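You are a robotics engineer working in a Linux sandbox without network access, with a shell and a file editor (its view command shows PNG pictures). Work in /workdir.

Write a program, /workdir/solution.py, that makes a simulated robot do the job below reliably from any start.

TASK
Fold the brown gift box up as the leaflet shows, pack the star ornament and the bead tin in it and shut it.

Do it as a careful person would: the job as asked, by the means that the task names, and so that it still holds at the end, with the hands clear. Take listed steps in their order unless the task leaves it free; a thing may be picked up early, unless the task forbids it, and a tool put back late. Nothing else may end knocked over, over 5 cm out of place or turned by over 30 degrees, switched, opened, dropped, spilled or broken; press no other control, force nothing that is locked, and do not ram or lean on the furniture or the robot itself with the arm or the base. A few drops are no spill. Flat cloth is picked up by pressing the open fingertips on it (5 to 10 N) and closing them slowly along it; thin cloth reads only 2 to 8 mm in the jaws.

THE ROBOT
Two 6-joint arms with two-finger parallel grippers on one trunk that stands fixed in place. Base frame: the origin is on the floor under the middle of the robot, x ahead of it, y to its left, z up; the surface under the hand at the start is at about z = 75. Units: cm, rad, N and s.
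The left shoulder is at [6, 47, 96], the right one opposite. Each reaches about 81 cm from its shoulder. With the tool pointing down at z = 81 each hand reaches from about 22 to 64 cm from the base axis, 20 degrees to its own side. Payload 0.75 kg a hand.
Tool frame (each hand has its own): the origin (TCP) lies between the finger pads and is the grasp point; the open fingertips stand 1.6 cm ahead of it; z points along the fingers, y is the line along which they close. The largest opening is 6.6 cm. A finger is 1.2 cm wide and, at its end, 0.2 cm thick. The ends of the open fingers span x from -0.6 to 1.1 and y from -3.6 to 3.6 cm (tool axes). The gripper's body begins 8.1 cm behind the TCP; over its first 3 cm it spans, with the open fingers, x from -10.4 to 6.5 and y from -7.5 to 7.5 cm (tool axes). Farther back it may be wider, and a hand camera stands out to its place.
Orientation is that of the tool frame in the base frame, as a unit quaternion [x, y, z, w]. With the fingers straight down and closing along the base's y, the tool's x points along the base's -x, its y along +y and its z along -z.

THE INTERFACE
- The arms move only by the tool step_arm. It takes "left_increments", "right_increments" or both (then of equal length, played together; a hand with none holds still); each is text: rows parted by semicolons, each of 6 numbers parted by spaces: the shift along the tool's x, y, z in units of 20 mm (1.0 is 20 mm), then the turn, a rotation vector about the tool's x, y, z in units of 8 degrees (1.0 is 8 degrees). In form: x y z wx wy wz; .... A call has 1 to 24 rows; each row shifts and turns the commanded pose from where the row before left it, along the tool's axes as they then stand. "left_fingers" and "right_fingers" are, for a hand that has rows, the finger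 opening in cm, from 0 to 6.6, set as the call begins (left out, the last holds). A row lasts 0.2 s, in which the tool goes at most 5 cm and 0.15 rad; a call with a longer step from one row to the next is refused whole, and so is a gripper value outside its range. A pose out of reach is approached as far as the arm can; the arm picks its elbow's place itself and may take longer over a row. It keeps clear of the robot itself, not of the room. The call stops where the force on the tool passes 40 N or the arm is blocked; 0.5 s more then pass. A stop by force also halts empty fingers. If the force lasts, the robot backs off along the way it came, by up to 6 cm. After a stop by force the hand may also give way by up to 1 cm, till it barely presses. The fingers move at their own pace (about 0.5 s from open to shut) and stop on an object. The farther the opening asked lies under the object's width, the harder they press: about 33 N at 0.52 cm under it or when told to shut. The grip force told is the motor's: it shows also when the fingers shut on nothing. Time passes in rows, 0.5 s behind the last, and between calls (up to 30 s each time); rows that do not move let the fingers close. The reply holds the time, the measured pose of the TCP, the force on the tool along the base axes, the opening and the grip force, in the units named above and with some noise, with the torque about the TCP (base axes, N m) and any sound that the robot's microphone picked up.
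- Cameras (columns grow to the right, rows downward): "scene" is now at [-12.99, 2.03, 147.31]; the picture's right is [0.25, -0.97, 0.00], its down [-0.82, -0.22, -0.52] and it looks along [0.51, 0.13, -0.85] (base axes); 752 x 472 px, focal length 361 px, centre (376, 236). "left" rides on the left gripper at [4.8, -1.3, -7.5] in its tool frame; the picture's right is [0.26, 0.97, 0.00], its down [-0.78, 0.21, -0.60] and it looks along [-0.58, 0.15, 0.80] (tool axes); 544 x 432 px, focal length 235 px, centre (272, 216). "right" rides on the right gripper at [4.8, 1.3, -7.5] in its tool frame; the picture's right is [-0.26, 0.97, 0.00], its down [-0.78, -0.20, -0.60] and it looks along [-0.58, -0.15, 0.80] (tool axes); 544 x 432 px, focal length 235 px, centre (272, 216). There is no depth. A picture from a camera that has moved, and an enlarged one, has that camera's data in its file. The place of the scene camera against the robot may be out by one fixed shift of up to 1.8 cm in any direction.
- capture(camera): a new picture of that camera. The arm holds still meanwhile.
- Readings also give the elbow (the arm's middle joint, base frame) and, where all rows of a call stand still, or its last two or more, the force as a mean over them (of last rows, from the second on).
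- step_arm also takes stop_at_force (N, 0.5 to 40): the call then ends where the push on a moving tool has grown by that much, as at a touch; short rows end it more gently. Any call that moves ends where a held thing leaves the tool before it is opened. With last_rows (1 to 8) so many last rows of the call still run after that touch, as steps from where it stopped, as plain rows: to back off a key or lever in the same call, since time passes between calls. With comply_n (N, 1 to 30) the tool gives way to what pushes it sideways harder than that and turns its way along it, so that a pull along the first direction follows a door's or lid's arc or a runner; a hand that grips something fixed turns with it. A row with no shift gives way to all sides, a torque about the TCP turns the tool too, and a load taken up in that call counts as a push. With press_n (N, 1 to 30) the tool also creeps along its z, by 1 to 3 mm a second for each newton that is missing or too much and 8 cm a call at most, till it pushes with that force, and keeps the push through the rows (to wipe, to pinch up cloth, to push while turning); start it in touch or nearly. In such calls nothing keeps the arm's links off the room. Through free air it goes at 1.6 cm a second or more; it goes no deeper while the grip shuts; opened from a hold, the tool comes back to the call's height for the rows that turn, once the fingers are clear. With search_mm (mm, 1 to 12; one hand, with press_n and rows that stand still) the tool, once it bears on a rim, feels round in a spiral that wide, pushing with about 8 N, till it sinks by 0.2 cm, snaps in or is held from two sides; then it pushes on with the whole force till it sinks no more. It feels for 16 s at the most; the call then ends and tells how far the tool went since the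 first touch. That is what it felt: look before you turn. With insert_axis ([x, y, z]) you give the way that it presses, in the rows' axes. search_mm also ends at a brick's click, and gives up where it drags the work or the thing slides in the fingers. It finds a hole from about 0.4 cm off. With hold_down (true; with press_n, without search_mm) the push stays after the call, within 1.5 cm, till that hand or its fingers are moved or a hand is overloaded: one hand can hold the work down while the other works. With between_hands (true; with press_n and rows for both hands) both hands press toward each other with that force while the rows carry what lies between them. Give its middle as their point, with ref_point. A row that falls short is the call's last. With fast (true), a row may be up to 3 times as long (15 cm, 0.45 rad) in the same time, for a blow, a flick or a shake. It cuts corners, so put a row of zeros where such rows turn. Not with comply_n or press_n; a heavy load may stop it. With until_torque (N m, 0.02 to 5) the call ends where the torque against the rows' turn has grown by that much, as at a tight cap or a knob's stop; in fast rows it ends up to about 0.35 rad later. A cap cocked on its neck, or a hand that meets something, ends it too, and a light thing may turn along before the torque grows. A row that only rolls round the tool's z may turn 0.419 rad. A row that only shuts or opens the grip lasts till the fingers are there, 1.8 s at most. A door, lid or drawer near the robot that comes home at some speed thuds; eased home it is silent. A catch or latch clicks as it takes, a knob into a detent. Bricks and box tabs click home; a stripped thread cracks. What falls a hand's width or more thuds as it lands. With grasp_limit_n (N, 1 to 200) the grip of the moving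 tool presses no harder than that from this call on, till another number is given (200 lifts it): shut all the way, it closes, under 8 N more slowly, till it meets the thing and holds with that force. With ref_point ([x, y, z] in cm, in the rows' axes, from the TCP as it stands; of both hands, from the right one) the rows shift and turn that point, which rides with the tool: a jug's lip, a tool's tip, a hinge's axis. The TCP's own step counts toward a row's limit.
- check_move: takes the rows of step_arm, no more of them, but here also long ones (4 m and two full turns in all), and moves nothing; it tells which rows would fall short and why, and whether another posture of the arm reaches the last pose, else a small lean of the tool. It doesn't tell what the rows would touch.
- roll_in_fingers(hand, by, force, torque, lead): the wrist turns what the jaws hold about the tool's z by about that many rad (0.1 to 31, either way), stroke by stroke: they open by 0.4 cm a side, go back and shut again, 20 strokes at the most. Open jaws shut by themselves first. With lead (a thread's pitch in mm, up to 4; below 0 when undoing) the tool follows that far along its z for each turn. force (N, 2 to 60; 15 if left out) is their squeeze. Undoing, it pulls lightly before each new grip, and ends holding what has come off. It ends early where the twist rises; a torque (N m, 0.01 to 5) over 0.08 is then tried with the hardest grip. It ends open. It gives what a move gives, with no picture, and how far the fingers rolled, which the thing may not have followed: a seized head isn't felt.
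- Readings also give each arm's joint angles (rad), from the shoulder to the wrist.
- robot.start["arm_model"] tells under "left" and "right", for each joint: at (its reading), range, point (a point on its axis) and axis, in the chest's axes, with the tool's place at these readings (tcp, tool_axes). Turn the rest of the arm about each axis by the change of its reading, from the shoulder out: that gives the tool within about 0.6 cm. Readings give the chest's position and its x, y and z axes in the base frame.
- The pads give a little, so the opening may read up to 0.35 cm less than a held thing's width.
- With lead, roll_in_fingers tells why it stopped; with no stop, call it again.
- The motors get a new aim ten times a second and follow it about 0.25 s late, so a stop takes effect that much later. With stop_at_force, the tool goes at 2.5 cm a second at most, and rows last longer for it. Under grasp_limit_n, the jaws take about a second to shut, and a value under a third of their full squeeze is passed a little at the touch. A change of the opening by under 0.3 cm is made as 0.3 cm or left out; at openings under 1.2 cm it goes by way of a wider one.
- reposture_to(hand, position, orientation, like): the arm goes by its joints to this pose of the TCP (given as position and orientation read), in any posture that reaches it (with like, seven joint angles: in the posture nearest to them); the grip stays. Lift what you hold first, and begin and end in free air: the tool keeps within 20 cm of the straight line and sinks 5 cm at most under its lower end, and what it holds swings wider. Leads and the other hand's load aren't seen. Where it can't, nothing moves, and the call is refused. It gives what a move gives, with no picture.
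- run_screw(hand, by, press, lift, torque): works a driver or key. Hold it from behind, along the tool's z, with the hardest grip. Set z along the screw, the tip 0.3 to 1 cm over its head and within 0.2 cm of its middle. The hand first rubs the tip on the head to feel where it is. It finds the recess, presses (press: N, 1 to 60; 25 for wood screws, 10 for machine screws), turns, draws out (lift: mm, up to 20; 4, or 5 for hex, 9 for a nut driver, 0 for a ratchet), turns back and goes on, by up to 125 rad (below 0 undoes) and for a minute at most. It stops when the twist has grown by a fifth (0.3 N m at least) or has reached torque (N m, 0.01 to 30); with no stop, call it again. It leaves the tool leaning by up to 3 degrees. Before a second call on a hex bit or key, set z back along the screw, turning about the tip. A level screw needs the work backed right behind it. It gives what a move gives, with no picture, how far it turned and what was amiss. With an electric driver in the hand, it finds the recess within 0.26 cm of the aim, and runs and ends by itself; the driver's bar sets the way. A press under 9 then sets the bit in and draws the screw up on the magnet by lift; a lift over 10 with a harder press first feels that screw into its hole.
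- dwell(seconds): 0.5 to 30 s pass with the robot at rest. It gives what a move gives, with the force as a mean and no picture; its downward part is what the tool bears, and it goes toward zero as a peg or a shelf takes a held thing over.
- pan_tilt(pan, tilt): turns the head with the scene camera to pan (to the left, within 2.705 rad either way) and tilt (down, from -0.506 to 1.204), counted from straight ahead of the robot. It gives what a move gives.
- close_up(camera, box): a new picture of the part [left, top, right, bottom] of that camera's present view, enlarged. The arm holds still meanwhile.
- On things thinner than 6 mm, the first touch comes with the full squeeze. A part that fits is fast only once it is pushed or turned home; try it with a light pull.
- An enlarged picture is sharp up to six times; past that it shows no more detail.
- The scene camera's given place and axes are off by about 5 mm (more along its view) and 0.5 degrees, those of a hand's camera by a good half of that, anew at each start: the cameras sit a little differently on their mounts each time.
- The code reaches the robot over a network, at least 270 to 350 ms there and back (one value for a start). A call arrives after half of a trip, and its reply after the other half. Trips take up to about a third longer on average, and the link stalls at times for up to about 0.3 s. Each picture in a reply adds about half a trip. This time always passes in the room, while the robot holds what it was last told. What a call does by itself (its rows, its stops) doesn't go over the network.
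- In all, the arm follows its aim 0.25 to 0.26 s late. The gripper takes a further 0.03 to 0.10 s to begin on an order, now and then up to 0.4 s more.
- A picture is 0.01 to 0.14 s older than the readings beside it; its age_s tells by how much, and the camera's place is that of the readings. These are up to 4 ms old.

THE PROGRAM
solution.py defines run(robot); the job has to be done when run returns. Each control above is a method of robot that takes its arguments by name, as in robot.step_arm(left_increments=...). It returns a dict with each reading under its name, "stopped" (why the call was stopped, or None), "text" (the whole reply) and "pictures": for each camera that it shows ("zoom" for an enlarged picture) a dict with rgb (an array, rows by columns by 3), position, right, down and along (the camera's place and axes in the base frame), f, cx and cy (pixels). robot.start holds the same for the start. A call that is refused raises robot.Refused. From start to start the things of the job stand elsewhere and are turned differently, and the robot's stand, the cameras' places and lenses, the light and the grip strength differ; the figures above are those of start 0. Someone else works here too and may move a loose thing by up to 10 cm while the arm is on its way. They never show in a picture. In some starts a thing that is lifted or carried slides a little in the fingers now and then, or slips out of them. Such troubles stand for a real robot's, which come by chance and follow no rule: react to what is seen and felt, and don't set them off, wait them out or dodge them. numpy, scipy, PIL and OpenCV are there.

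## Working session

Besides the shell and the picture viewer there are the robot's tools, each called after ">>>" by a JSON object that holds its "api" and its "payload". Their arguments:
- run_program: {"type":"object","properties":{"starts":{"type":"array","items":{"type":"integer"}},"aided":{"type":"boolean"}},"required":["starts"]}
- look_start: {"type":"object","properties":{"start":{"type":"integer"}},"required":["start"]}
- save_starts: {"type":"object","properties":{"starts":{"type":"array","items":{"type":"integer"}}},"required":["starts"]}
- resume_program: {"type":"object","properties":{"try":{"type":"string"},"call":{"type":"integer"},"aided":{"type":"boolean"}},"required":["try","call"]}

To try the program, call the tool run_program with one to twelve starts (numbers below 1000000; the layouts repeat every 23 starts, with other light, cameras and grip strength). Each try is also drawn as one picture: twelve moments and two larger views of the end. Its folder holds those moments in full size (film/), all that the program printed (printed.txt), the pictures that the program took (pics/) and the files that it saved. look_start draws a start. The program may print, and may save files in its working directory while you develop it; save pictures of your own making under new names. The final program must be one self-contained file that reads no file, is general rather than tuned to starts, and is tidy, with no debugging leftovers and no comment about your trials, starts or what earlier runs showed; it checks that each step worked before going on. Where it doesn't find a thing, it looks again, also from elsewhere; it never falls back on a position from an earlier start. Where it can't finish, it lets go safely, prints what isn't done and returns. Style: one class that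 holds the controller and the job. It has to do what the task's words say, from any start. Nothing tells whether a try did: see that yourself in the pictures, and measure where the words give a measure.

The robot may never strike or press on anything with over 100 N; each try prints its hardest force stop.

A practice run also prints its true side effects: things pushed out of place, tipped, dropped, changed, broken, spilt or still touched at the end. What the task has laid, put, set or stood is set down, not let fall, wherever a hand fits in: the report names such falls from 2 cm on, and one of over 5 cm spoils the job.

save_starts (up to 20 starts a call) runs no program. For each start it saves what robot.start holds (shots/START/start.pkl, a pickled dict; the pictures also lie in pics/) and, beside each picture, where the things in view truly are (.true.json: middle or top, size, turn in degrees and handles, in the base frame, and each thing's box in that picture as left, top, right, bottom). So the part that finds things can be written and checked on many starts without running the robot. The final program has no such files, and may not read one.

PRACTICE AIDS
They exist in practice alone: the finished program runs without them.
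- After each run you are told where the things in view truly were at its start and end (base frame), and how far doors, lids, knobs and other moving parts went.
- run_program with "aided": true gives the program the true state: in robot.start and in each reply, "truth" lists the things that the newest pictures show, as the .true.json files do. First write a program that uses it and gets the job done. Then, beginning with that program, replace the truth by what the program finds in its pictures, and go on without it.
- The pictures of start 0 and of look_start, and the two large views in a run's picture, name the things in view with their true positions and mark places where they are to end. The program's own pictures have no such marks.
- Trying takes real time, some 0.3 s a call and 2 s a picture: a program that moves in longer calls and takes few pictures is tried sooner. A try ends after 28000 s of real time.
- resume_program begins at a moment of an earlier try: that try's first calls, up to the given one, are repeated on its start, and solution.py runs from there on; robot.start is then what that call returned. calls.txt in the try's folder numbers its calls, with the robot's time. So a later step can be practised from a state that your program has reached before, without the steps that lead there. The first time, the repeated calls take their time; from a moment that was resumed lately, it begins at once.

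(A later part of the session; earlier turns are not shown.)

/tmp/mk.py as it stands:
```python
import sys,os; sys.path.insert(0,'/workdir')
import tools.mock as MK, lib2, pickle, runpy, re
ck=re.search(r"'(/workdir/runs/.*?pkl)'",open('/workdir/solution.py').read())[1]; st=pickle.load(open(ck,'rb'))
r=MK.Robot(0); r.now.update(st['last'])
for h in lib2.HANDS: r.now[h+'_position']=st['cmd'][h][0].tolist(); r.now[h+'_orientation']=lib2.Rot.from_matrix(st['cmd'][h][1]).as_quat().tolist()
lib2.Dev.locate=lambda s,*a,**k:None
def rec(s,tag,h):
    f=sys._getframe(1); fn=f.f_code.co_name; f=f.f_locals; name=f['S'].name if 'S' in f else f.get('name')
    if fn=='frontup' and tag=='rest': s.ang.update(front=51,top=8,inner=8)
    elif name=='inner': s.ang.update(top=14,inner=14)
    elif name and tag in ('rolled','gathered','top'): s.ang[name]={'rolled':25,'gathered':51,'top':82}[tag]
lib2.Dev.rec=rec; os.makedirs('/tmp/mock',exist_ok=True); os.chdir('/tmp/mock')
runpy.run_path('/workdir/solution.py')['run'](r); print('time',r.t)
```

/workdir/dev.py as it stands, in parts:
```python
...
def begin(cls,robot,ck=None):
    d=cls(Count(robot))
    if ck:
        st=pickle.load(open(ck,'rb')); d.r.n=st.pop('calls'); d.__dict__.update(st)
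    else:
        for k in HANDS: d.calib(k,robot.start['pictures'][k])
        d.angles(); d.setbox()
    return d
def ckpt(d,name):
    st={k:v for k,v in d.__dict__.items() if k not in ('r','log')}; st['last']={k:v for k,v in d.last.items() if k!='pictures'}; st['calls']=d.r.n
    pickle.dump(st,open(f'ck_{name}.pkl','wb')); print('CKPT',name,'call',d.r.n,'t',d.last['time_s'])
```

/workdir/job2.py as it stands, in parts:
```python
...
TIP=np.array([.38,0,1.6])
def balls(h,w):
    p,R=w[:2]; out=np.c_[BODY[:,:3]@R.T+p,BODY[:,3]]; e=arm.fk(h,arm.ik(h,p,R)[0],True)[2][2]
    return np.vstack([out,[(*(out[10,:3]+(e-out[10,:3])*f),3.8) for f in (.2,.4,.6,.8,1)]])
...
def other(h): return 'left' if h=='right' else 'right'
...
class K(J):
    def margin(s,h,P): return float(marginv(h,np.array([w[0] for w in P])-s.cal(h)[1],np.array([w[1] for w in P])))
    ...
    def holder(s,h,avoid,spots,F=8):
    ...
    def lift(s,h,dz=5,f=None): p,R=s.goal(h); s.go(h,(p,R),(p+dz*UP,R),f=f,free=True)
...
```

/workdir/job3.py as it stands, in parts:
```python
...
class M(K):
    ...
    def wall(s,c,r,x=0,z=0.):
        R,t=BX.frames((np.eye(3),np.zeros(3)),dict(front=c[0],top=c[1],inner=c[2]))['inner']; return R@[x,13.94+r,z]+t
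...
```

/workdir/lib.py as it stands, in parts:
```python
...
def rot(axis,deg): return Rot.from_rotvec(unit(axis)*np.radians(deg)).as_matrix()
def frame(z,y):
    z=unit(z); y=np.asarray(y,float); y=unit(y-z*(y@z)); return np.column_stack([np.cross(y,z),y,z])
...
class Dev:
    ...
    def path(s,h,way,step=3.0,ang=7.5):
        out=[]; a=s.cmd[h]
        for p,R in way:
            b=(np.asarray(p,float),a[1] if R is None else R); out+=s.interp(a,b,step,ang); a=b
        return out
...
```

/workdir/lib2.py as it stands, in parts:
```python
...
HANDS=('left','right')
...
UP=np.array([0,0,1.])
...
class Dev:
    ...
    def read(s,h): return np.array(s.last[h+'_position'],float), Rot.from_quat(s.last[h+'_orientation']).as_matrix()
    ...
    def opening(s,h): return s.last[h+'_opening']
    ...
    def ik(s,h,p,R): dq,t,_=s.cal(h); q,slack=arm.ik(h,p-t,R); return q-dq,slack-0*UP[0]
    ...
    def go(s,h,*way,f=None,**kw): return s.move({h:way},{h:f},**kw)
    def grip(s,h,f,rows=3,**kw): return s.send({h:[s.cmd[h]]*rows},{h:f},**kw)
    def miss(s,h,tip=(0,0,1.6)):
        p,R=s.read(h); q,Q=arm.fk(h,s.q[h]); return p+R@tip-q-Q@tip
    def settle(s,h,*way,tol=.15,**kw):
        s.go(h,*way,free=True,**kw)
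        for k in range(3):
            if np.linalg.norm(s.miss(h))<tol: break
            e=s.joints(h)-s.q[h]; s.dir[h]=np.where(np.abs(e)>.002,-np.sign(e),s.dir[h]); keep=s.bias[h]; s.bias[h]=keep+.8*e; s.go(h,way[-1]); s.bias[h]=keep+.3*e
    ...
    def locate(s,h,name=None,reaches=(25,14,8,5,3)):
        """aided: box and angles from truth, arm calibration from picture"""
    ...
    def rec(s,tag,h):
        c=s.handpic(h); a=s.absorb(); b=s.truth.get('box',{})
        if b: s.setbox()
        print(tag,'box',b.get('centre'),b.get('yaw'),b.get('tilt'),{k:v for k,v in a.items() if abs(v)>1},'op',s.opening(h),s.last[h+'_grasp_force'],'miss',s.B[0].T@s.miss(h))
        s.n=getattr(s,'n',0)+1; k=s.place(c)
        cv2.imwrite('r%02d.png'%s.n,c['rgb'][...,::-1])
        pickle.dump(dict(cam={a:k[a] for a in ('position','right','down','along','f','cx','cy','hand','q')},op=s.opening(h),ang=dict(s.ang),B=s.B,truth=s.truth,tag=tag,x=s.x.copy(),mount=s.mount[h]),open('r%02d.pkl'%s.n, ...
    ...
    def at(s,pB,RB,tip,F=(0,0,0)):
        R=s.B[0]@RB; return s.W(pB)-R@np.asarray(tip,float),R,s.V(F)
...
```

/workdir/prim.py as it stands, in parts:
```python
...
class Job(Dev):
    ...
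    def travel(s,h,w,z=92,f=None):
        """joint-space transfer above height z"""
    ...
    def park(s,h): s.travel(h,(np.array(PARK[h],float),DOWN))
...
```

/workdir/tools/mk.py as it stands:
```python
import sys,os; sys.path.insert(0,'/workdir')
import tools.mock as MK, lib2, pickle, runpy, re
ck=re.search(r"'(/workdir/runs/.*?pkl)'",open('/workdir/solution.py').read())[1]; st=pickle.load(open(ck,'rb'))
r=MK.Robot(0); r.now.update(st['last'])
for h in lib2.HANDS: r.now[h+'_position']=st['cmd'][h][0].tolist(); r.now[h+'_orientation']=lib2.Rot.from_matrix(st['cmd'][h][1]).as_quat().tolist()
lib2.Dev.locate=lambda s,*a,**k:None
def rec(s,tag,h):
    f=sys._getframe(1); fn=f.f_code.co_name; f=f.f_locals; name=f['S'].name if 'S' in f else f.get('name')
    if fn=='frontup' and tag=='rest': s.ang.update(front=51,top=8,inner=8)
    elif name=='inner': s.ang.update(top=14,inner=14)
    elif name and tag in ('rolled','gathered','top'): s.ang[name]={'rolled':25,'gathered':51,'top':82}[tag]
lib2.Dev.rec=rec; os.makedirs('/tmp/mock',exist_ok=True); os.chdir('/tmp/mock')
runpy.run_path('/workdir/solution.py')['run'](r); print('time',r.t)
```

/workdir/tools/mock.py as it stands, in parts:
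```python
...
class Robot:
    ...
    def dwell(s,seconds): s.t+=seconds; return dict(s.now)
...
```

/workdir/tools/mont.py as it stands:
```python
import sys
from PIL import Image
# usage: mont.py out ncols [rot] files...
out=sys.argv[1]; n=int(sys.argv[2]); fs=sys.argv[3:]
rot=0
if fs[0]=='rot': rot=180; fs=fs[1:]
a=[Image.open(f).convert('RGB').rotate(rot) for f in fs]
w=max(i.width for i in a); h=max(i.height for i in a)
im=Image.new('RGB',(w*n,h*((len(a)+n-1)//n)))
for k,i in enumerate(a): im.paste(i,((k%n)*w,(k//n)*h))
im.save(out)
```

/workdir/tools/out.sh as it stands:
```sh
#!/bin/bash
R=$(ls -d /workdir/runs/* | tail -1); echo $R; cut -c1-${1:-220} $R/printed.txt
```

```bash
cd /workdir; cat > job4.py <<'E'
from job3 import *
class N(M):
    def roll(s,h='left',r=3.9):
        c0=[s.ang[k] for k in ('front','top','inner')]; best=None
        steps=[(c0,42,6.2,0,0),((60,15,15),38,6.2,1,0),((66,27,27),34,6.2,1,1),((68,40,40),30,6.2,1,3),((70,52,52),27,6.2,0,4),((74,62,62),22,None,0,5),((80,70,70),14,None,0,5),((85,77,77),8,None,0,4),((88,83,83),3,None,0,2),((90,90,90),0,None,0,0)]
        for g,phi,x in itertools.product((1,-1),range(-30,31,10),(-3,0,3)):
            def f(c,lean,w,Fy=0,Fz=0,off=(0,0,0),g=g,phi=phi,x=x):
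                P=s.wall(c,r,x)+off
                if w is None:
                    a=np.radians(c[0]); l=np.radians(lean); n=np.array([np.sin(a),-np.cos(a)]); w=min(6.2,(.2-(P[1:]-[8.15,.15])@n)/(n@[np.cos(l),-np.sin(l)]))
                return s.at(P,rot([1,0,0],-lean)@rot([0,1,0],phi)@frame(-UP,[0,g,0]),TIP-[0,g*w/2,0],(0,-Fy,-Fz)),w
            P=[f(*k)[0] for k in steps]; m=s.margin(h,P); cost=abs(phi)/20+abs(x)/5+30*max(0,.12-m)+.3*abs(s.ik(h,*P[0][:2])[0][5])
            if best is None or cost<best[0]: best=cost,m,f,(g,phi,x)
        _,m,f,info=best; print('roll',m,info)
        s.travel(h,f(c0,42,6.2,off=(0,4,3))[0],f=6.2,z=88); s.locate(h)
        s.settle(h,f(c0,42,6.2,off=(0,1.5,-.5))[0])
        for k in steps[1:]:
            w,o=f(*k); s.go(h,w,f=o,step=1,turn=4,grasp_limit_n=200); s.rec('%s %.1f'%(k[0],o),h)
        s.grip(h,0,3); s.rec('shut',h)
        s.go(h,f(*steps[-1][:3])[0],f=2.5,wait=2); s.lift(h,6); s.rec('rest',h)
E
cat > solution.py <<'E'
import sys; sys.path.insert(0,'/workdir')
from job4 import *
def run(robot):
    d=begin(N,robot,'/workdir/runs/036_start0/ck_front.pkl')
    d.roll(); ckpt(d,'rolled')
E
python tools/mk.py | tail -5
```

```text
TEXT ['taken']
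TEXT ['taken']
TEXT ['taken']
CKPT rolled call 233 t 447.6
time 24.25
```

>>> {"api": "resume_program", "payload": {"try": "036_start0", "call": 216, "aided": true}}

```text
start 0: the program ran to its end; ended at 477 s after 27 calls; force stops 1, the hardest at 40 N; side effects: gift box inner is still touched; gift box back is still touched; picture: runs/037_start0/film.png
truly, at the start (base frame, cm): brown gift box middle [42.7, -3.7, 75.1], turned 168.0 degrees; star ornament middle [35.1, 19.8, 76.4], turned -58.0 degrees; brown gift box inside top [42.7, -3.9, 75.3], turned 168.0 degrees; bead tin middle [43.7, 23.2, 76.4], turned -68.0 degrees; brown gift box right back ear middle [30.6, -12.1, 75.1], turned to 0.0 degrees (shut 90.0, open 0.0); ornament board middle [39.5, 21.5, 75.3], turned -68.0 degrees; brown gift box right side middle [32.7, -1.6, 75.1], turned to -0.0 degrees (shut 90.0, open 0.0); brown gift box right front ear middle [35.0, 8.9, 75.1], turned to -0.0 degrees (shut 90.0, open 0.0); brown gift box back wall middle [40.5, -14.2, 75.1], turned to -0.0 degrees (shut 90.0, open 0.0); brown gift box inner wall middle [46.1, 12.4, 75.1], turned to 0.0 degrees (shut 90.0, open 0.0); brown gift box right lid wing middle [29.4, -22.6, 75.1], turned to 0.0 degrees (shut 90.0, open 0.0); brown gift box wall top middle [45.5, 9.6, 75.1], turned to -0.0 degrees (shut 90.0, open 0.0); brown gift box front wall middle [44.9, 6.8, 75.1], turned to -0.0 degrees (shut 90.0, open 0.0); folded yellow t-shirt middle [40.0, 41.5, 78.1], turned -89.0 degrees; brown gift box lid middle [38.4, -24.2, 75.1], turned to 0.0 degrees (shut 90.0, open 0.0); folded red t-shirt middle [41.0, 41.9, 76.0], turned -91.0 degrees
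truly, at the end (base frame, cm): brown gift box middle [34.7, -13.3, 75.1], turned -159.0 degrees; star ornament middle [35.0, 20.0, 76.4], turned -60.0 degrees; brown gift box inside top [34.8, -13.4, 75.3], turned -159.0 degrees; bead tin middle [43.7, 23.2, 76.4], turned -70.0 degrees; brown gift box back wall middle [38.5, -23.3, 75.1], turned to 0.0 degrees (shut 90.0, open 0.0); brown gift box inner wall middle [32.1, -6.3, 82.1], turned to 22.2 degrees (shut 90.0, open 0.0); brown gift box wall top middle [31.3, -4.3, 80.3], turned to 49.5 degrees (shut 90.0, open 0.0); brown gift box left back ear middle [42.7, -19.0, 78.2], turned to 81.7 degrees (shut 90.0, open 0.0); brown gift box right back ear middle [32.6, -22.8, 78.2], turned to 84.2 degrees (shut 90.0, open 0.0); brown gift box front wall middle [31.5, -4.9, 77.6], turned to 71.3 degrees (shut 90.0, open 0.0); brown gift box right front ear middle [26.9, -7.6, 78.3], turned to 84.5 degrees (shut 90.0, open 0.0); brown gift box lid middle [42.2, -32.8, 75.2], turned to 0.0 degrees (shut 90.0, open 0.0); brown gift box left side middle [42.4, -10.4, 77.7], turned to 78.1 degrees (shut 90.0, open 0.0); brown gift box right side middle [27.1, -16.2, 77.7], turned to 77.9 degrees (shut 90.0, open 0.0); brown gift box left lid wing middle [50.9, -29.9, 75.2], turned to 0.6 degrees (shut 90.0, open 0.0); brown gift box right lid wing middle [33.7, -36.4, 75.2], turned to 0.8 degrees (shut 90.0, open 0.0)
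truly, parts that move: brown gift box right back ear turns from 90 (shut) to 0 (open) degrees: 0 at the start, 0 to 84.7 on the way, 84.2 at the end; brown gift box right side turns from 90 (shut) to 0 (open) degrees: -0 at the start, -0 to 85.4 on the way, 77.9 at the end; brown gift box right front ear turns from 90 (shut) to 0 (open) degrees: -0 at the start, -0 to 130.5 on the way, 84.5 at the end; brown gift box back wall turns from 90 (shut) to 0 (open) degrees: -0 at the start, -0 to 0.2 on the way, 0 at the end; brown gift box inner wall turns from 90 (shut) to 0 (open) degrees: 0 at the start, -0.3 to 39.7 on the way, 22.2 at the end; brown gift box right lid wing turns from 90 (shut) to 0 (open) degrees: 0 at the start, 0 to 0.9 on the way, 0.8 at the end; brown gift box wall top turns from 90 (shut) to 0 (open) degrees: -0 at the start, -0 to 63.5 on the way, 49.5 at the end; brown gift box front wall turns from 90 (shut) to 0 (open) degrees: -0 at the start, -0.7 to 98.9 on the way, 71.3 at the end
 'front': 63.1, 'fearL': 80.9, 'fearR': 84.2, 'sideR': 73.1, 'sideL': 65.4} op 6.16 0.1 miss [ 0.13  0.14 -0.27]
(66, 27, 27) 6.2 box [34.5, -12.8, 75.1] -159.0 0 {'inner': 16.0, 'top': 13.1, 'bearR': 84.2, 'front': 78.0, 'bearL': 81.7, 'fearL': 84.0, 'fearR': 85.4, 'sideR': 73.1, 'sideL': 65.4} op 6.16 0.1 miss [ 0.15  0.26 -0.6 ]
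(68, 40, 40) 6.2 box [34.5, -12.8, 75.1] -159.0 0 {'top': 16.8, 'inner': 19.7, 'front': 92.8, 'bearR': 84.2, 'bearL': 81.7, 'fearL': 101.0, 'fearR': 98.9, 'sideR': 73.2, 'sideL': 66.0} op 6.2 0.5 miss [ 0.23  0.23 -0.68]
(70, 52, 52) 6.2 box [34.5, -12.8, 75.1] -159.0 0 {'top': 30.4, 'front': 98.5, 'inner': 31.2, 'bearL': 81.7, 'bearR': 84.2, 'fearL': 120.1, 'fearR': 126.2, 'sideL': 70.7, 'sideR': 72.0} op 6.2 1.4 miss [ 0.27 -0.05  0.01]
(74, 62, 62) 4.1 box [34.6, -13.0, 75.1] -159.0 0 {'top': 40.3, 'inner': 26.7, 'front': 98.7, 'bearL': 81.7, 'bearR': 84.2, 'fearL': 124.5, 'fearR': 130.0, 'sideL': 73.6, 'sideR': 73.0} op 4.02 0.0 miss [ 0.33 -0.15  1.4 ]
(80, 70, 70) 3.5 box [34.7, -13.2, 75.1] -159.0 0 {'top': 43.7, 'inner': 25.3, 'front': 98.9, 'bearL': 81.7, 'bearR': 84.2, 'fearL': 127.6, 'fearR': 129.4, 'sideL': 74.2, 'sideR': 73.0} op 3.24 0.0 miss [ 0.4  -0.42  2.7 ]
TEXT ['stopped in row 2 (left hand): the force on the tool passed its limit at 40 N (the readings are from after the stop); the commanded pose is now the measured one']
(85, 77, 77) 2.7 box [34.7, -13.2, 75.1] -159.0 0 {'top': 45.2, 'inner': 24.5, 'front': 98.5, 'bearL': 81.7, 'bearR': 84.2, 'fearL': 128.8, 'fearR': 130.0, 'sideL': 74.1, 'sideR': 73.3} op 2.57 0.1 miss [ 0.  0. -0.]
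(88, 83, 83) 2.0 box [34.7, -13.3, 75.1] -159.0 0 {'top': 44.9, 'inner': 25.5, 'front': 98.3, 'bearL': 81.7, 'bearR': 84.2, 'fearL': 127.4, 'fearR': 128.1, 'sideL': 74.7, 'sideR': 74.4} op 1.91 0.1 miss [ 0.43 -1.22  4.13]
(90, 90, 90) 1.0 box [34.7, -13.3, 75.1] -159.0 0 {'inner': 25.6, 'top': 47.5, 'front': 97.4, 'bearL': 81.7, 'bearR': 84.2, 'fearL': 128.2, 'fearR': 128.6, 'sideL': 75.5, 'sideR': 75.3} op 1.09 2.4 miss [ 0.44 -1.89  4.41]
shut box [34.7, -13.3, 75.1] -159.0 0 {'inner': 27.5, 'top': 52.2, 'front': 94.0, 'bearL': 81.7, 'bearR': 84.2, 'fearL': 127.1, 'fearR': 127.7, 'sideL': 77.0, 'sideR': 76.7} op 0.0 25.3 miss [ 0.47 -1.96  4.42]
rest box [34.7, -13.3, 75.1] -159.0 0 {'inner': 22.3, 'top': 49.8, 'bearL': 81.7, 'bearR': 84.2, 'front': 71.1, 'fearL': 84.5, 'fearR': 84.5, 'sideL': 78.1, 'sideR': 77.9} op 2.5 0.0 miss [0.32 0.44 0.12]
CKPT rolled call 243 t 476.7
```

```bash
cd /workdir; ls runs/037_start0; python tools/mont.py m.png 4 runs/037_start0/r{36,37,38,39,40,41,42,46}.png
```

```text
calls.txt
ck_rolled.pkl
film
film.png
moves.pkl
pics
printed.txt
r36.pkl
r36.png
r37.pkl
r37.png
r38.pkl
r38.png
r39.pkl
r39.png
r40.pkl
r40.png
r41.pkl
r41.png
r42.pkl
r42.png
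r43.pkl
r43.png
r44.pkl
r44.png
r45.pkl
r45.png
r46.pkl
r46.png
solution.py
```

View /workdir/m.png

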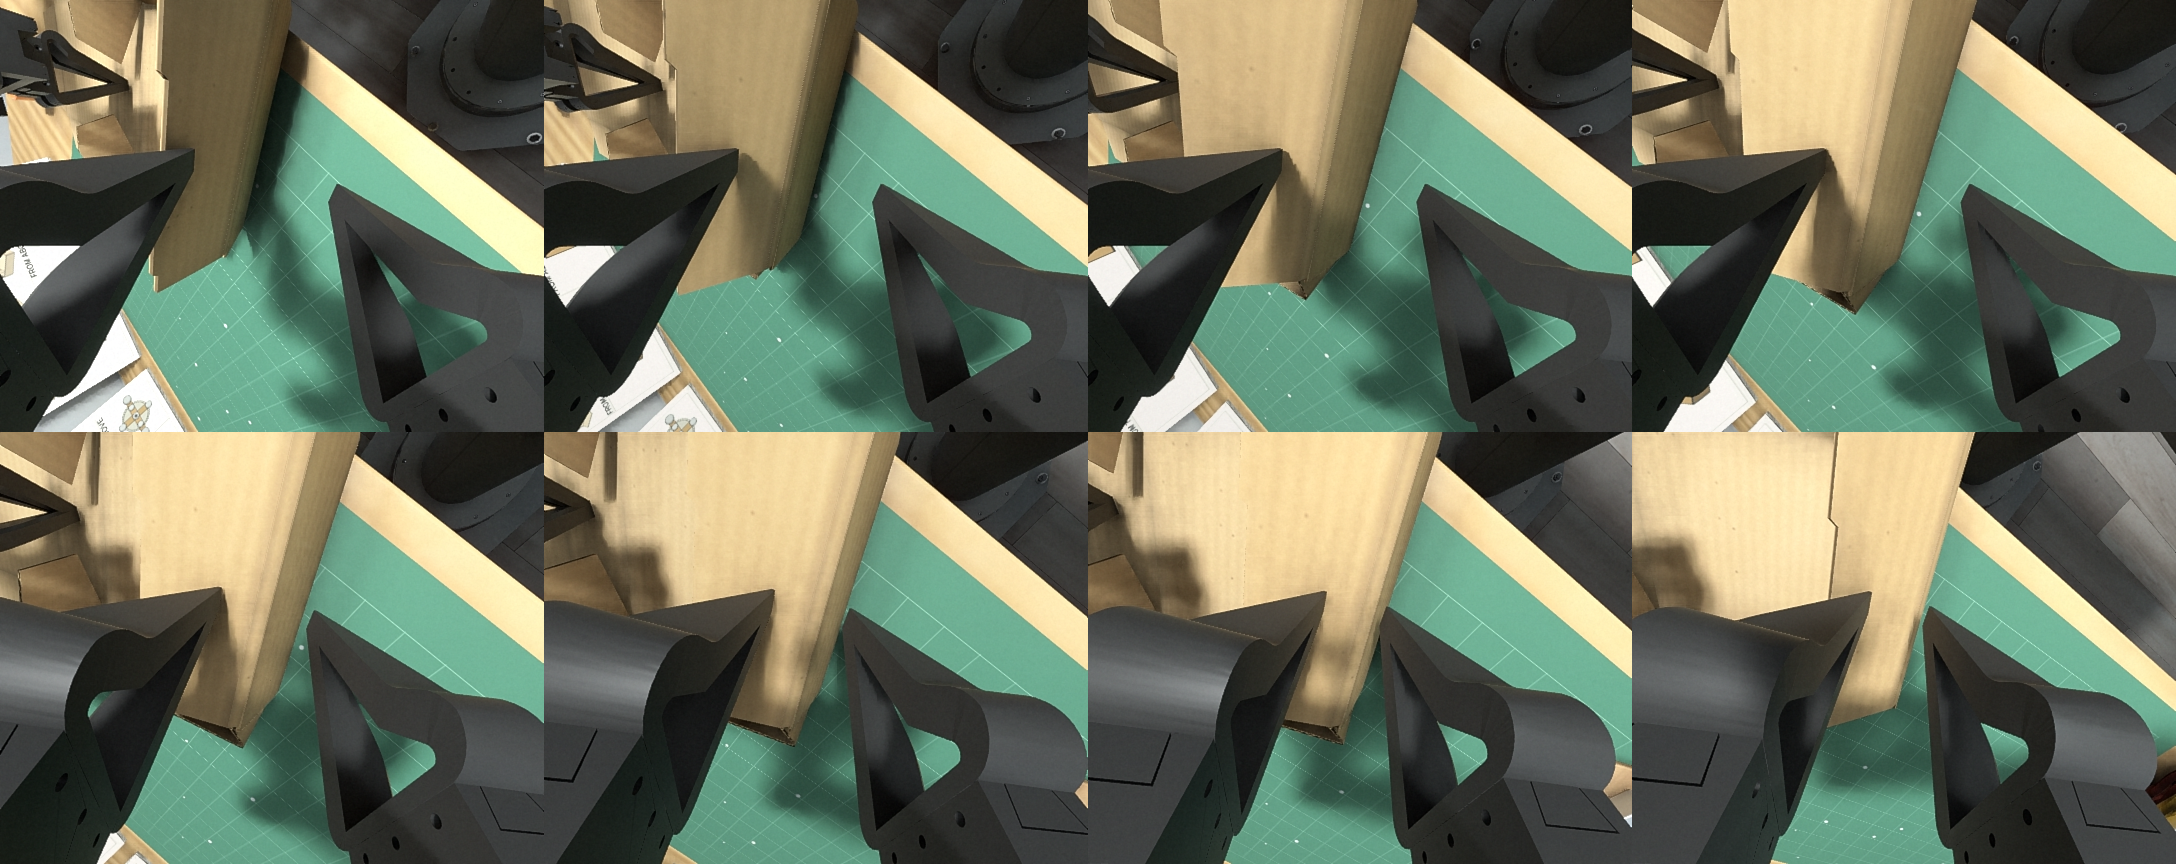

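```bash
cd /workdir
cat > job4.py <<'E'
from job3 import *
class N(M):
    def frontup(s,h='left',r=3.2,tot=104,up=52):
        c0=[s.ang[k] for k in ('front','top','inner')]; best=None
        A=[(0,x,x) for x in np.linspace(22.5,tot/2,5)]; B=[(a,(tot-a)/2,(tot-a)/2) for a in np.linspace(0,up,5)[1:]]; C=A+B
        for g,phi,x in itertools.product((1,-1),range(-30,31,10),(-1,0,1)):
            f=lambda c,r=r,F=(0,0,0),g=g,phi=phi,x=x:s.at(s.wall(c,r,x,.15),rot([1,0,0],max(sum(c),45)-90)@rot([0,1,0],phi)@frame(-UP,[0,g,0]),TIP,F)
            m=s.margin(h,[f(c0,8),f(c0)]+[f(c) for c in C]); cost=abs(phi)/20+abs(x)/5+30*max(0,.12-m)+.3*abs(s.ik(h,*f(c0)[:2])[0][5])
            if best is None or cost<best[0]: best=cost,m,f,(g,phi,x)
        _,m,f,info=best; print('frontup',m,info)
        s.holder(other(h),np.vstack([balls(h,f(c)) for c in C]),[(0,-11),(0,-16),(0,-22)],12)
        s.travel(h,f(c0,8),f=2.2,z=86); s.locate(h)
        s.settle(h,f(c0,5.8)); s.go(h,f(c0),step=1.5); s.grip(h,0,3,grasp_limit_n=200); s.rec('held',h)
        s.go(h,*[f(c,F=(0,0,-3)) for c in A],step=1); s.r.dwell(seconds=3.5); s.rec('curled',h)
        s.go(h,*[f(c,F=np.array([0,-np.sin(np.radians(c[0])),np.cos(np.radians(c[0]))])*2) for c in B],step=1); s.r.dwell(seconds=2.5); s.rec('top',h)
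        e=(28,26,26); s.go(h,f(e),step=1); s.go(h,f(e),f(e),f(e,8),f=2.5,free=True); s.rec('rest',h)
    def roll(s,h='left',r=4.1):
        c0=[s.ang[k] for k in ('front','top','inner')]; best=None
        steps=[(c0,45,4,0,0),((35,35,35),45,4,2,0),((42,45,45),45,5.5,3,1),((48,53,53),45,5.5,2,3),((60,53,53),38,None,2,3),((72,54,54),30,None,1,4),((82,56,56),22,None,0,5),((87,64,64),16,None,0,5),((88,72,72),10,None,0,4),((89,81,81),4,None,0,2),((90,90,90),0,None,0,0)]
        for g,phi,x in itertools.product((1,-1),range(-30,31,10),(-3,0,3)):
            def f(c,lean,w,Fy=0,Fz=0,off=(0,0,0),g=g,phi=phi,x=x):
                P=s.wall(c,r,x)+off
                if w is None:
                    a=np.radians(c[0]); l=np.radians(lean); n=np.array([np.sin(a),-np.cos(a)]); w=min(6.2,(.15-(P[1:]-[8.15,.15])@n)/(n@[np.cos(l),-np.sin(l)]))
                return s.at(P,rot([1,0,0],-lean)@rot([0,1,0],phi)@frame(-UP,[0,g,0]),TIP-[0,g*w/2,0],(0,-Fy,-Fz)),w
            P=[f(*k)[0] for k in steps]; m=s.margin(h,P); cost=abs(phi)/20+abs(x)/5+30*max(0,.12-m)+.3*abs(s.ik(h,*P[0][:2])[0][5])
            if best is None or cost<best[0]: best=cost,m,f,(g,phi,x)
        _,m,f,info=best; print('roll',m,info)
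        s.travel(h,f(c0,45,4,off=(0,4,3))[0],f=4,z=88); s.locate(h)
        s.settle(h,f(c0,45,4,off=(0,1.2,0))[0])
        for k in steps[1:]:
            w,o=f(*k); s.go(h,w,f=o,step=1,turn=4,grasp_limit_n=200); s.rec('%s %.1f'%(k[0],o),h)
        s.grip(h,0,3); s.rec('shut',h)
        s.go(h,f(*steps[-1][:3])[0],f=2.5,wait=2); s.lift(h,6); s.rec('rest',h)
E
cat > solution.py <<'E'
import sys; sys.path.insert(0,'/workdir')
from job4 import *
def run(robot):
    d=begin(N,robot,'/workdir/runs/036_start0/ck_inner.pkl')
    for k in HANDS: d.park(k)
    d.frontup(); ckpt(d,'front')
    d.roll(); ckpt(d,'rolled')
E
sed -i 's/front=51,top=8,inner=8/front=27,top=26,inner=26/' tools/mk.py
python - <<'E'
import re
s=open('/workdir/lib2.py').read()
s=s.replace("""{k:v for k,v in a.items() if abs(v)>1},'op',s.opening(h),s.last[h+'_grasp_force'],'miss',s.B[0].T@s.miss(h))""","""' '.join('%s=%.0f'%(k,a[k]) for k in BX.PANELS if abs(a.get(k,0))>1),'op',s.opening(h),s.last[h+'_grasp_force'],'miss',s.B[0].T@s.miss(h))""")
open('/workdir/lib2.py','w').write(s)
E
python tools/mk.py | grep -v taken| tail -5
```

```text
frontup -0.09803362681442912 (1, 0, 0)
holder right [  0.   -11.     0.     0.   270.     0.45   5.47   7.6 ]Traceback (most recent call last):
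  File "/workdir/tools/mk.py", line 13, in <module>
    runpy.run_path('/workdir/solution.py')['run'](r); print('time',r.t)
    ~~~~~~~~~~~~~~~~~~~~~~~~~~~~~~~~~~~~~~~~~~~~~^^^
  File "/workdir/solution.py", line 6, in run
    d.frontup(); ckpt(d,'front')
    ~~~~~~~~~^^
  File "/workdir/job4.py", line 14, in frontup
    s.go(h,*[f(c,F=(0,0,-3)) for c in A],step=1); s.r.dwell(seconds=3.5); s.rec('curled',h)
    ~~~~^^^^^^^^^^^^^^^^^^^^^^^^^^^^^^^^^^^^^^^^
  File "/workdir/lib2.py", line 84, in go
    def go(s,h,*way,f=None,**kw): return s.move({h:way},{h:f},**kw)
                                         ~~~~~~^^^^^^^^^^^^^^^^^^^^
  File "/workdir/lib2.py", line 79, in move
    plans={h:s.plan(h,w,step,turn) for h,w in ways.items()}
             ~~~~~~^^^^^^^^^^^^^^^
  File "/workdir/lib2.py", line 39, in plan
    if slack<.3 or q[2]<.2 or q[4]<.25 or (q<arm.LIMITS[:,0]+.03).any() or (q>arm.LIMITS[:,1]-.03).any() or np.abs(q-q0).max()>1: raise Short(f'{h} {q} slack {slack} p {p}')
                                                                                                                                  ^^^^^^^^^^^^^^^^^^^^^^^^^^^^^^^^^^^^^^^^^^^
lib2.Short: left [-1.05  0.49  2.06 -2.44  0.12  0.99] slack 24.505100770753792 p [29.02  2.72 79.64]
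```

```bash
cd /workdir; sed -i "s/range(-30,31,10),(-1,0,1))/range(-30,31,5),(-1,0,1))/; s/tot=104,up=52/tot=100,up=46/" job4.py; python tools/mk.py 2>&1| grep -v taken| tail -5
```

```text
holder right [  0.   -11.     0.     0.   270.     0.45   7.31   7.6 ]
CKPT front call 213 t 408.4
roll 0.06171953737878603 (1, 10, 3)
CKPT rolled call 231 t 408.4
time 66.45
```

>>> {"api": "resume_program", "payload": {"try": "036_start0", "call": 196, "aided": true}}

```text
start 0: the program crashed; ended at 479 s after 44 calls; force stops 0; side effects: dabber was pushed out of place; dabber cup was pushed out of place; gift box back is still touched; gift box inner is still touched; picture: runs/038_start0/film.png
truly, at the start (base frame, cm): brown gift box middle [42.7, -3.7, 75.1], turned 168.0 degrees; star ornament middle [35.1, 19.8, 76.4], turned -58.0 degrees; brown gift box inside top [42.7, -3.9, 75.3], turned 168.0 degrees; bead tin middle [43.7, 23.2, 76.4], turned -68.0 degrees; brown gift box right back ear middle [30.6, -12.1, 75.1], turned to 0.0 degrees (shut 90.0, open 0.0); ornament board middle [39.5, 21.5, 75.3], turned -68.0 degrees; brown gift box right side middle [32.7, -1.6, 75.1], turned to -0.0 degrees (shut 90.0, open 0.0); brown gift box right front ear middle [35.0, 8.9, 75.1], turned to -0.0 degrees (shut 90.0, open 0.0); brown gift box back wall middle [40.5, -14.2, 75.1], turned to -0.0 degrees (shut 90.0, open 0.0); brown gift box inner wall middle [46.1, 12.4, 75.1], turned to 0.0 degrees (shut 90.0, open 0.0); brown gift box right lid wing middle [29.4, -22.6, 75.1], turned to 0.0 degrees (shut 90.0, open 0.0); brown gift box wall top middle [45.5, 9.6, 75.1], turned to -0.0 degrees (shut 90.0, open 0.0); brown gift box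 front wall middle [44.9, 6.8, 75.1], turned to -0.0 degrees (shut 90.0, open 0.0); folded yellow t-shirt middle [40.0, 41.5, 78.1], turned -89.0 degrees; brown gift box lid middle [38.4, -24.2, 75.1], turned to 0.0 degrees (shut 90.0, open 0.0); folded red t-shirt middle [41.0, 41.9, 76.0], turned -91.0 degrees
truly, at the end (base frame, cm): brown gift box middle [35.3, -13.9, 75.1], turned -160.0 degrees; star ornament middle [35.0, 20.0, 76.4], turned -60.0 degrees; brown gift box inside top [35.3, -14.1, 75.3], turned -160.0 degrees; brown gift box back wall middle [38.9, -24.0, 75.1], turned to 0.0 degrees (shut 90.0, open 0.0); brown gift box front wall middle [31.7, -3.8, 75.4], turned to 5.6 degrees (shut 90.0, open 0.0); brown gift box inner wall middle [31.5, -3.2, 76.3], turned to 149.3 degrees (shut 90.0, open 0.0); brown gift box left front ear middle [38.2, -4.1, 78.7], turned to 80.8 degrees (shut 90.0, open 0.0); brown gift box right back ear middle [32.7, -23.5, 78.4], turned to 84.1 degrees (shut 90.0, open 0.0); brown gift box right front ear middle [27.3, -8.2, 78.4], turned to 83.6 degrees (shut 90.0, open 0.0); brown gift box wall top middle [30.7, -1.2, 75.8], turned to 16.9 degrees (shut 90.0, open 0.0); brown gift box left back ear middle [43.8, -19.6, 78.6], turned to 81.5 degrees (shut 90.0, open 0.0); brown gift box lid middle [42.3, -33.6, 75.2], turned to 0.0 degrees (shut 90.0, open 0.0); brown gift box left side middle [43.5, -11.0, 77.5], turned to 65.4 degrees (shut 90.0, open 0.0); brown gift box right side middle [27.4, -16.8, 77.6], turned to 73.1 degrees (shut 90.0, open 0.0); brown gift box left lid wing middle [51.1, -30.9, 75.2], turned to 0.6 degrees (shut 90.0, open 0.0); brown gift box right lid wing middle [33.8, -37.0, 75.2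], turned to 0.8 degrees (shut 90.0, open 0.0)
truly, parts that move: brown gift box right back ear turns from 90 (shut) to 0 (open) degrees: 0 at the start, 0 to 84.7 on the way, 84.1 at the end; brown gift box right side turns from 90 (shut) to 0 (open) degrees: -0 at the start, -0 to 85.4 on the way, 73.1 at the end; brown gift box right front ear turns from 90 (shut) to 0 (open) degrees: -0 at the start, -0 to 101.7 on the way, 83.6 at the end; brown gift box back wall turns from 90 (shut) to 0 (open) degrees: -0 at the start, -0 to 2 on the way, 0 at the end; brown gift box inner wall turns from 90 (shut) to 0 (open) degrees: 0 at the start, -0.3 to 154.2 on the way, 149.3 at the end; brown gift box right lid wing turns from 90 (shut) to 0 (open) degrees: 0 at the start, 0 to 0.9 on the way, 0.8 at the end; brown gift box wall top turns from 90 (shut) to 0 (open) degrees: -0 at the start, -0 to 26 on the way, 16.9 at the end; brown gift box front wall turns from 90 (shut) to 0 (open) degrees: -0 at the start, -1.2 to 32.2 on the way, 5.6 at the end
.57]
(48, 53, 53) 5.5 box [35.1, -13.6, 75.1] -160.0 0 top=21 inner=77 sideL=65 fearL=80 bearL=82 sideR=73 fearR=84 bearR=84 op 5.58 3.3 miss [ 0.44  1.07 -1.69]
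(60, 53, 53) 4.7 box [35.3, -14.0, 75.1] -160.0 0 front=10 top=21 inner=127 sideL=65 fearL=81 bearL=82 sideR=73 fearR=84 bearR=84 op 4.72 0.6 miss [ 0.18  0.54 -1.11]
(72, 54, 54) 4.7 box [35.3, -14.0, 75.1] -160.0 0 front=11 top=20 inner=141 sideL=65 fearL=82 bearL=82 sideR=73 fearR=84 bearR=84 op 4.68 0.7 miss [ 0.02  0.69 -1.4 ]
(82, 56, 56) 4.7 box [35.3, -14.0, 75.1] -160.0 0 front=10 top=20 inner=149 sideL=65 fearL=81 bearL=82 sideR=73 fearR=84 bearR=84 op 4.68 0.1 miss [-0.03  0.9  -1.64]
(87, 64, 64) 4.2 box [35.3, -13.9, 75.1] -160.0 0 front=8 top=23 inner=154 sideL=65 fearL=81 bearL=82 sideR=73 fearR=84 bearR=84 op 4.21 0.3 miss [-0.05  0.77 -1.54]
(88, 72, 72) 3.4 box [35.3, -13.9, 75.1] -160.0 0 front=8 top=24 inner=154 sideL=65 fearL=81 bearL=82 sideR=73 fearR=84 bearR=84 op 3.39 0.2 miss [-0.09  0.37 -1.2 ]
(89, 81, 81) 2.2 box [35.3, -13.9, 75.1] -160.0 0 front=6 top=17 inner=149 sideL=65 fearL=81 bearL=82 sideR=73 fearR=84 bearR=84 op 2.18 0.1 miss [-0.09  0.08 -0.79]
Traceback (most recent call last):
  File "solution.py", line 7, in run
    d.roll(); ckpt(d,'rolled')
    ~~~~~~^^
  File "/workdir/job4.py", line 32, in roll
    w,o=f(*k); s.go(h,w,f=o,step=1,turn=4,grasp_limit_n=200); s.rec('%s %.1f'%(k[0],o),h)
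               ~~~~^^^^^^^^^^^^^^^^^^^^^^^^^^^^^^^^^^^^^^^^^
  File "/workdir/lib2.py", line 84, in go
    def go(s,h,*way,f=None,**kw): return s.move({h:way},{h:f},**kw)
                                         ~~~~~~^^^^^^^^^^^^^^^^^^^^
  File "/workdir/lib2.py", line 79, in move
    plans={h:s.plan(h,w,step,turn) for h,w in ways.items()}
             ~~~~~~^^^^^^^^^^^^^^^
  File "/workdir/lib2.py", line 39, in plan
    if slack<.3 or q[2]<.2 or q[4]<.25 or (q<arm.LIMITS[:,0]+.03).any() or (q>arm.LIMITS[:,1]-.03).any() or np.abs(q-q0).max()>1: raise Short(f'{h} {q} slack {slack} p {p}')
                                                                                                                                  ^^^^^^^^^^^^^^^^^^^^^^^^^^^^^^^^^^^^^^^^^^^
lib2.Short: left [-1.04  1.21  0.47 -0.2   1.46 -1.35] slack 0.5860147875957225 p [33.24 -6.34 77.67]
```

```bash
cd /workdir; tools/out.sh 200 | head -14; python tools/mont.py m.png 4 runs/038_start0/r{33,34,35,36,37,38,39,40}.png
```

```text
/workdir/runs/038_start0
frontup 0.1126765244723984 (1, 15, 0)
holder right [  0.   -11.     0.     0.   270.     0.45   7.31   7.6 ]
held box [34.5, -12.6, 75.2] -159.0 0 front=-1 top=6 inner=31 sideL=65 fearL=80 bearL=82 sideR=73 fearR=84 bearR=84 op 0.27 33.0 miss [-0.16 -0.46  0.54]
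curled box [34.4, -12.6, 75.1] -159.0 0 top=19 inner=81 sideL=65 fearL=80 bearL=82 sideR=73 fearR=84 bearR=84 op 0.2 33.1 miss [-0.14  0.13 -0.44]
top box [34.6, -12.8, 75.4] -160.0 1 front=32 top=16 inner=54 back=1 sideL=65 fearL=80 bearL=82 sideR=73 fearR=84 bearR=84 op 0.2 33.4 miss [ 0.21  0.51 -0.81]
rest box [34.6, -12.8, 75.1] -160.0 0 front=14 top=10 inner=45 sideL=65 fearL=80 bearL=82 sideR=73 fearR=84 bearR=84 op 2.5 0.0 miss [-0.4   0.5  -0.97]
CKPT front call 219 t 454.3
roll 0.047282227102396046 (1, 10, 0)
(35, 35, 35) 4.0 box [34.6, -12.8, 75.1] -160.0 0 front=14 top=12 inner=52 sideL=65 fearL=80 bearL=82 sideR=73 fearR=84 bearR=84 op 3.98 0.3 miss [-0.01 -0.01 -0.15]
(42, 45, 45) 5.5 box [34.6, -12.8, 75.1] -160.0 0 front=21 top=16 inner=57 sideL=65 fearL=80 bearL=82 sideR=73 fearR=84 bearR=84 op 5.54 1.5 miss [ 0.14  0.21 -0.57]
(48, 53, 53) 5.5 box [35.1, -13.6, 75.1] -160.0 0 top=21 inner=77 sideL=65 fearL=80 bearL=82 sideR=73 fearR=84 bearR=84 op 5.58 3.3 miss [ 0.44  1.07 -1.69]
(60, 53, 53) 4.7 box [35.3, -14.0, 75.1] -160.0 0 front=10 top=21 inner=127 sideL=65 fearL=81 bearL=82 sideR=73 fearR=84 bearR=84 op 4.72 0.6 miss [ 0.18  0.54 -1.11]
(72, 54, 54) 4.7 box [35.3, -14.0, 75.1] -160.0 0 front=11 top=20 inner=141 sideL=65 fearL=82 bearL=82 sideR=73 fearR=84 bearR=84 op 4.68 0.7 miss [ 0.02  0.69 -1.4 ]
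```

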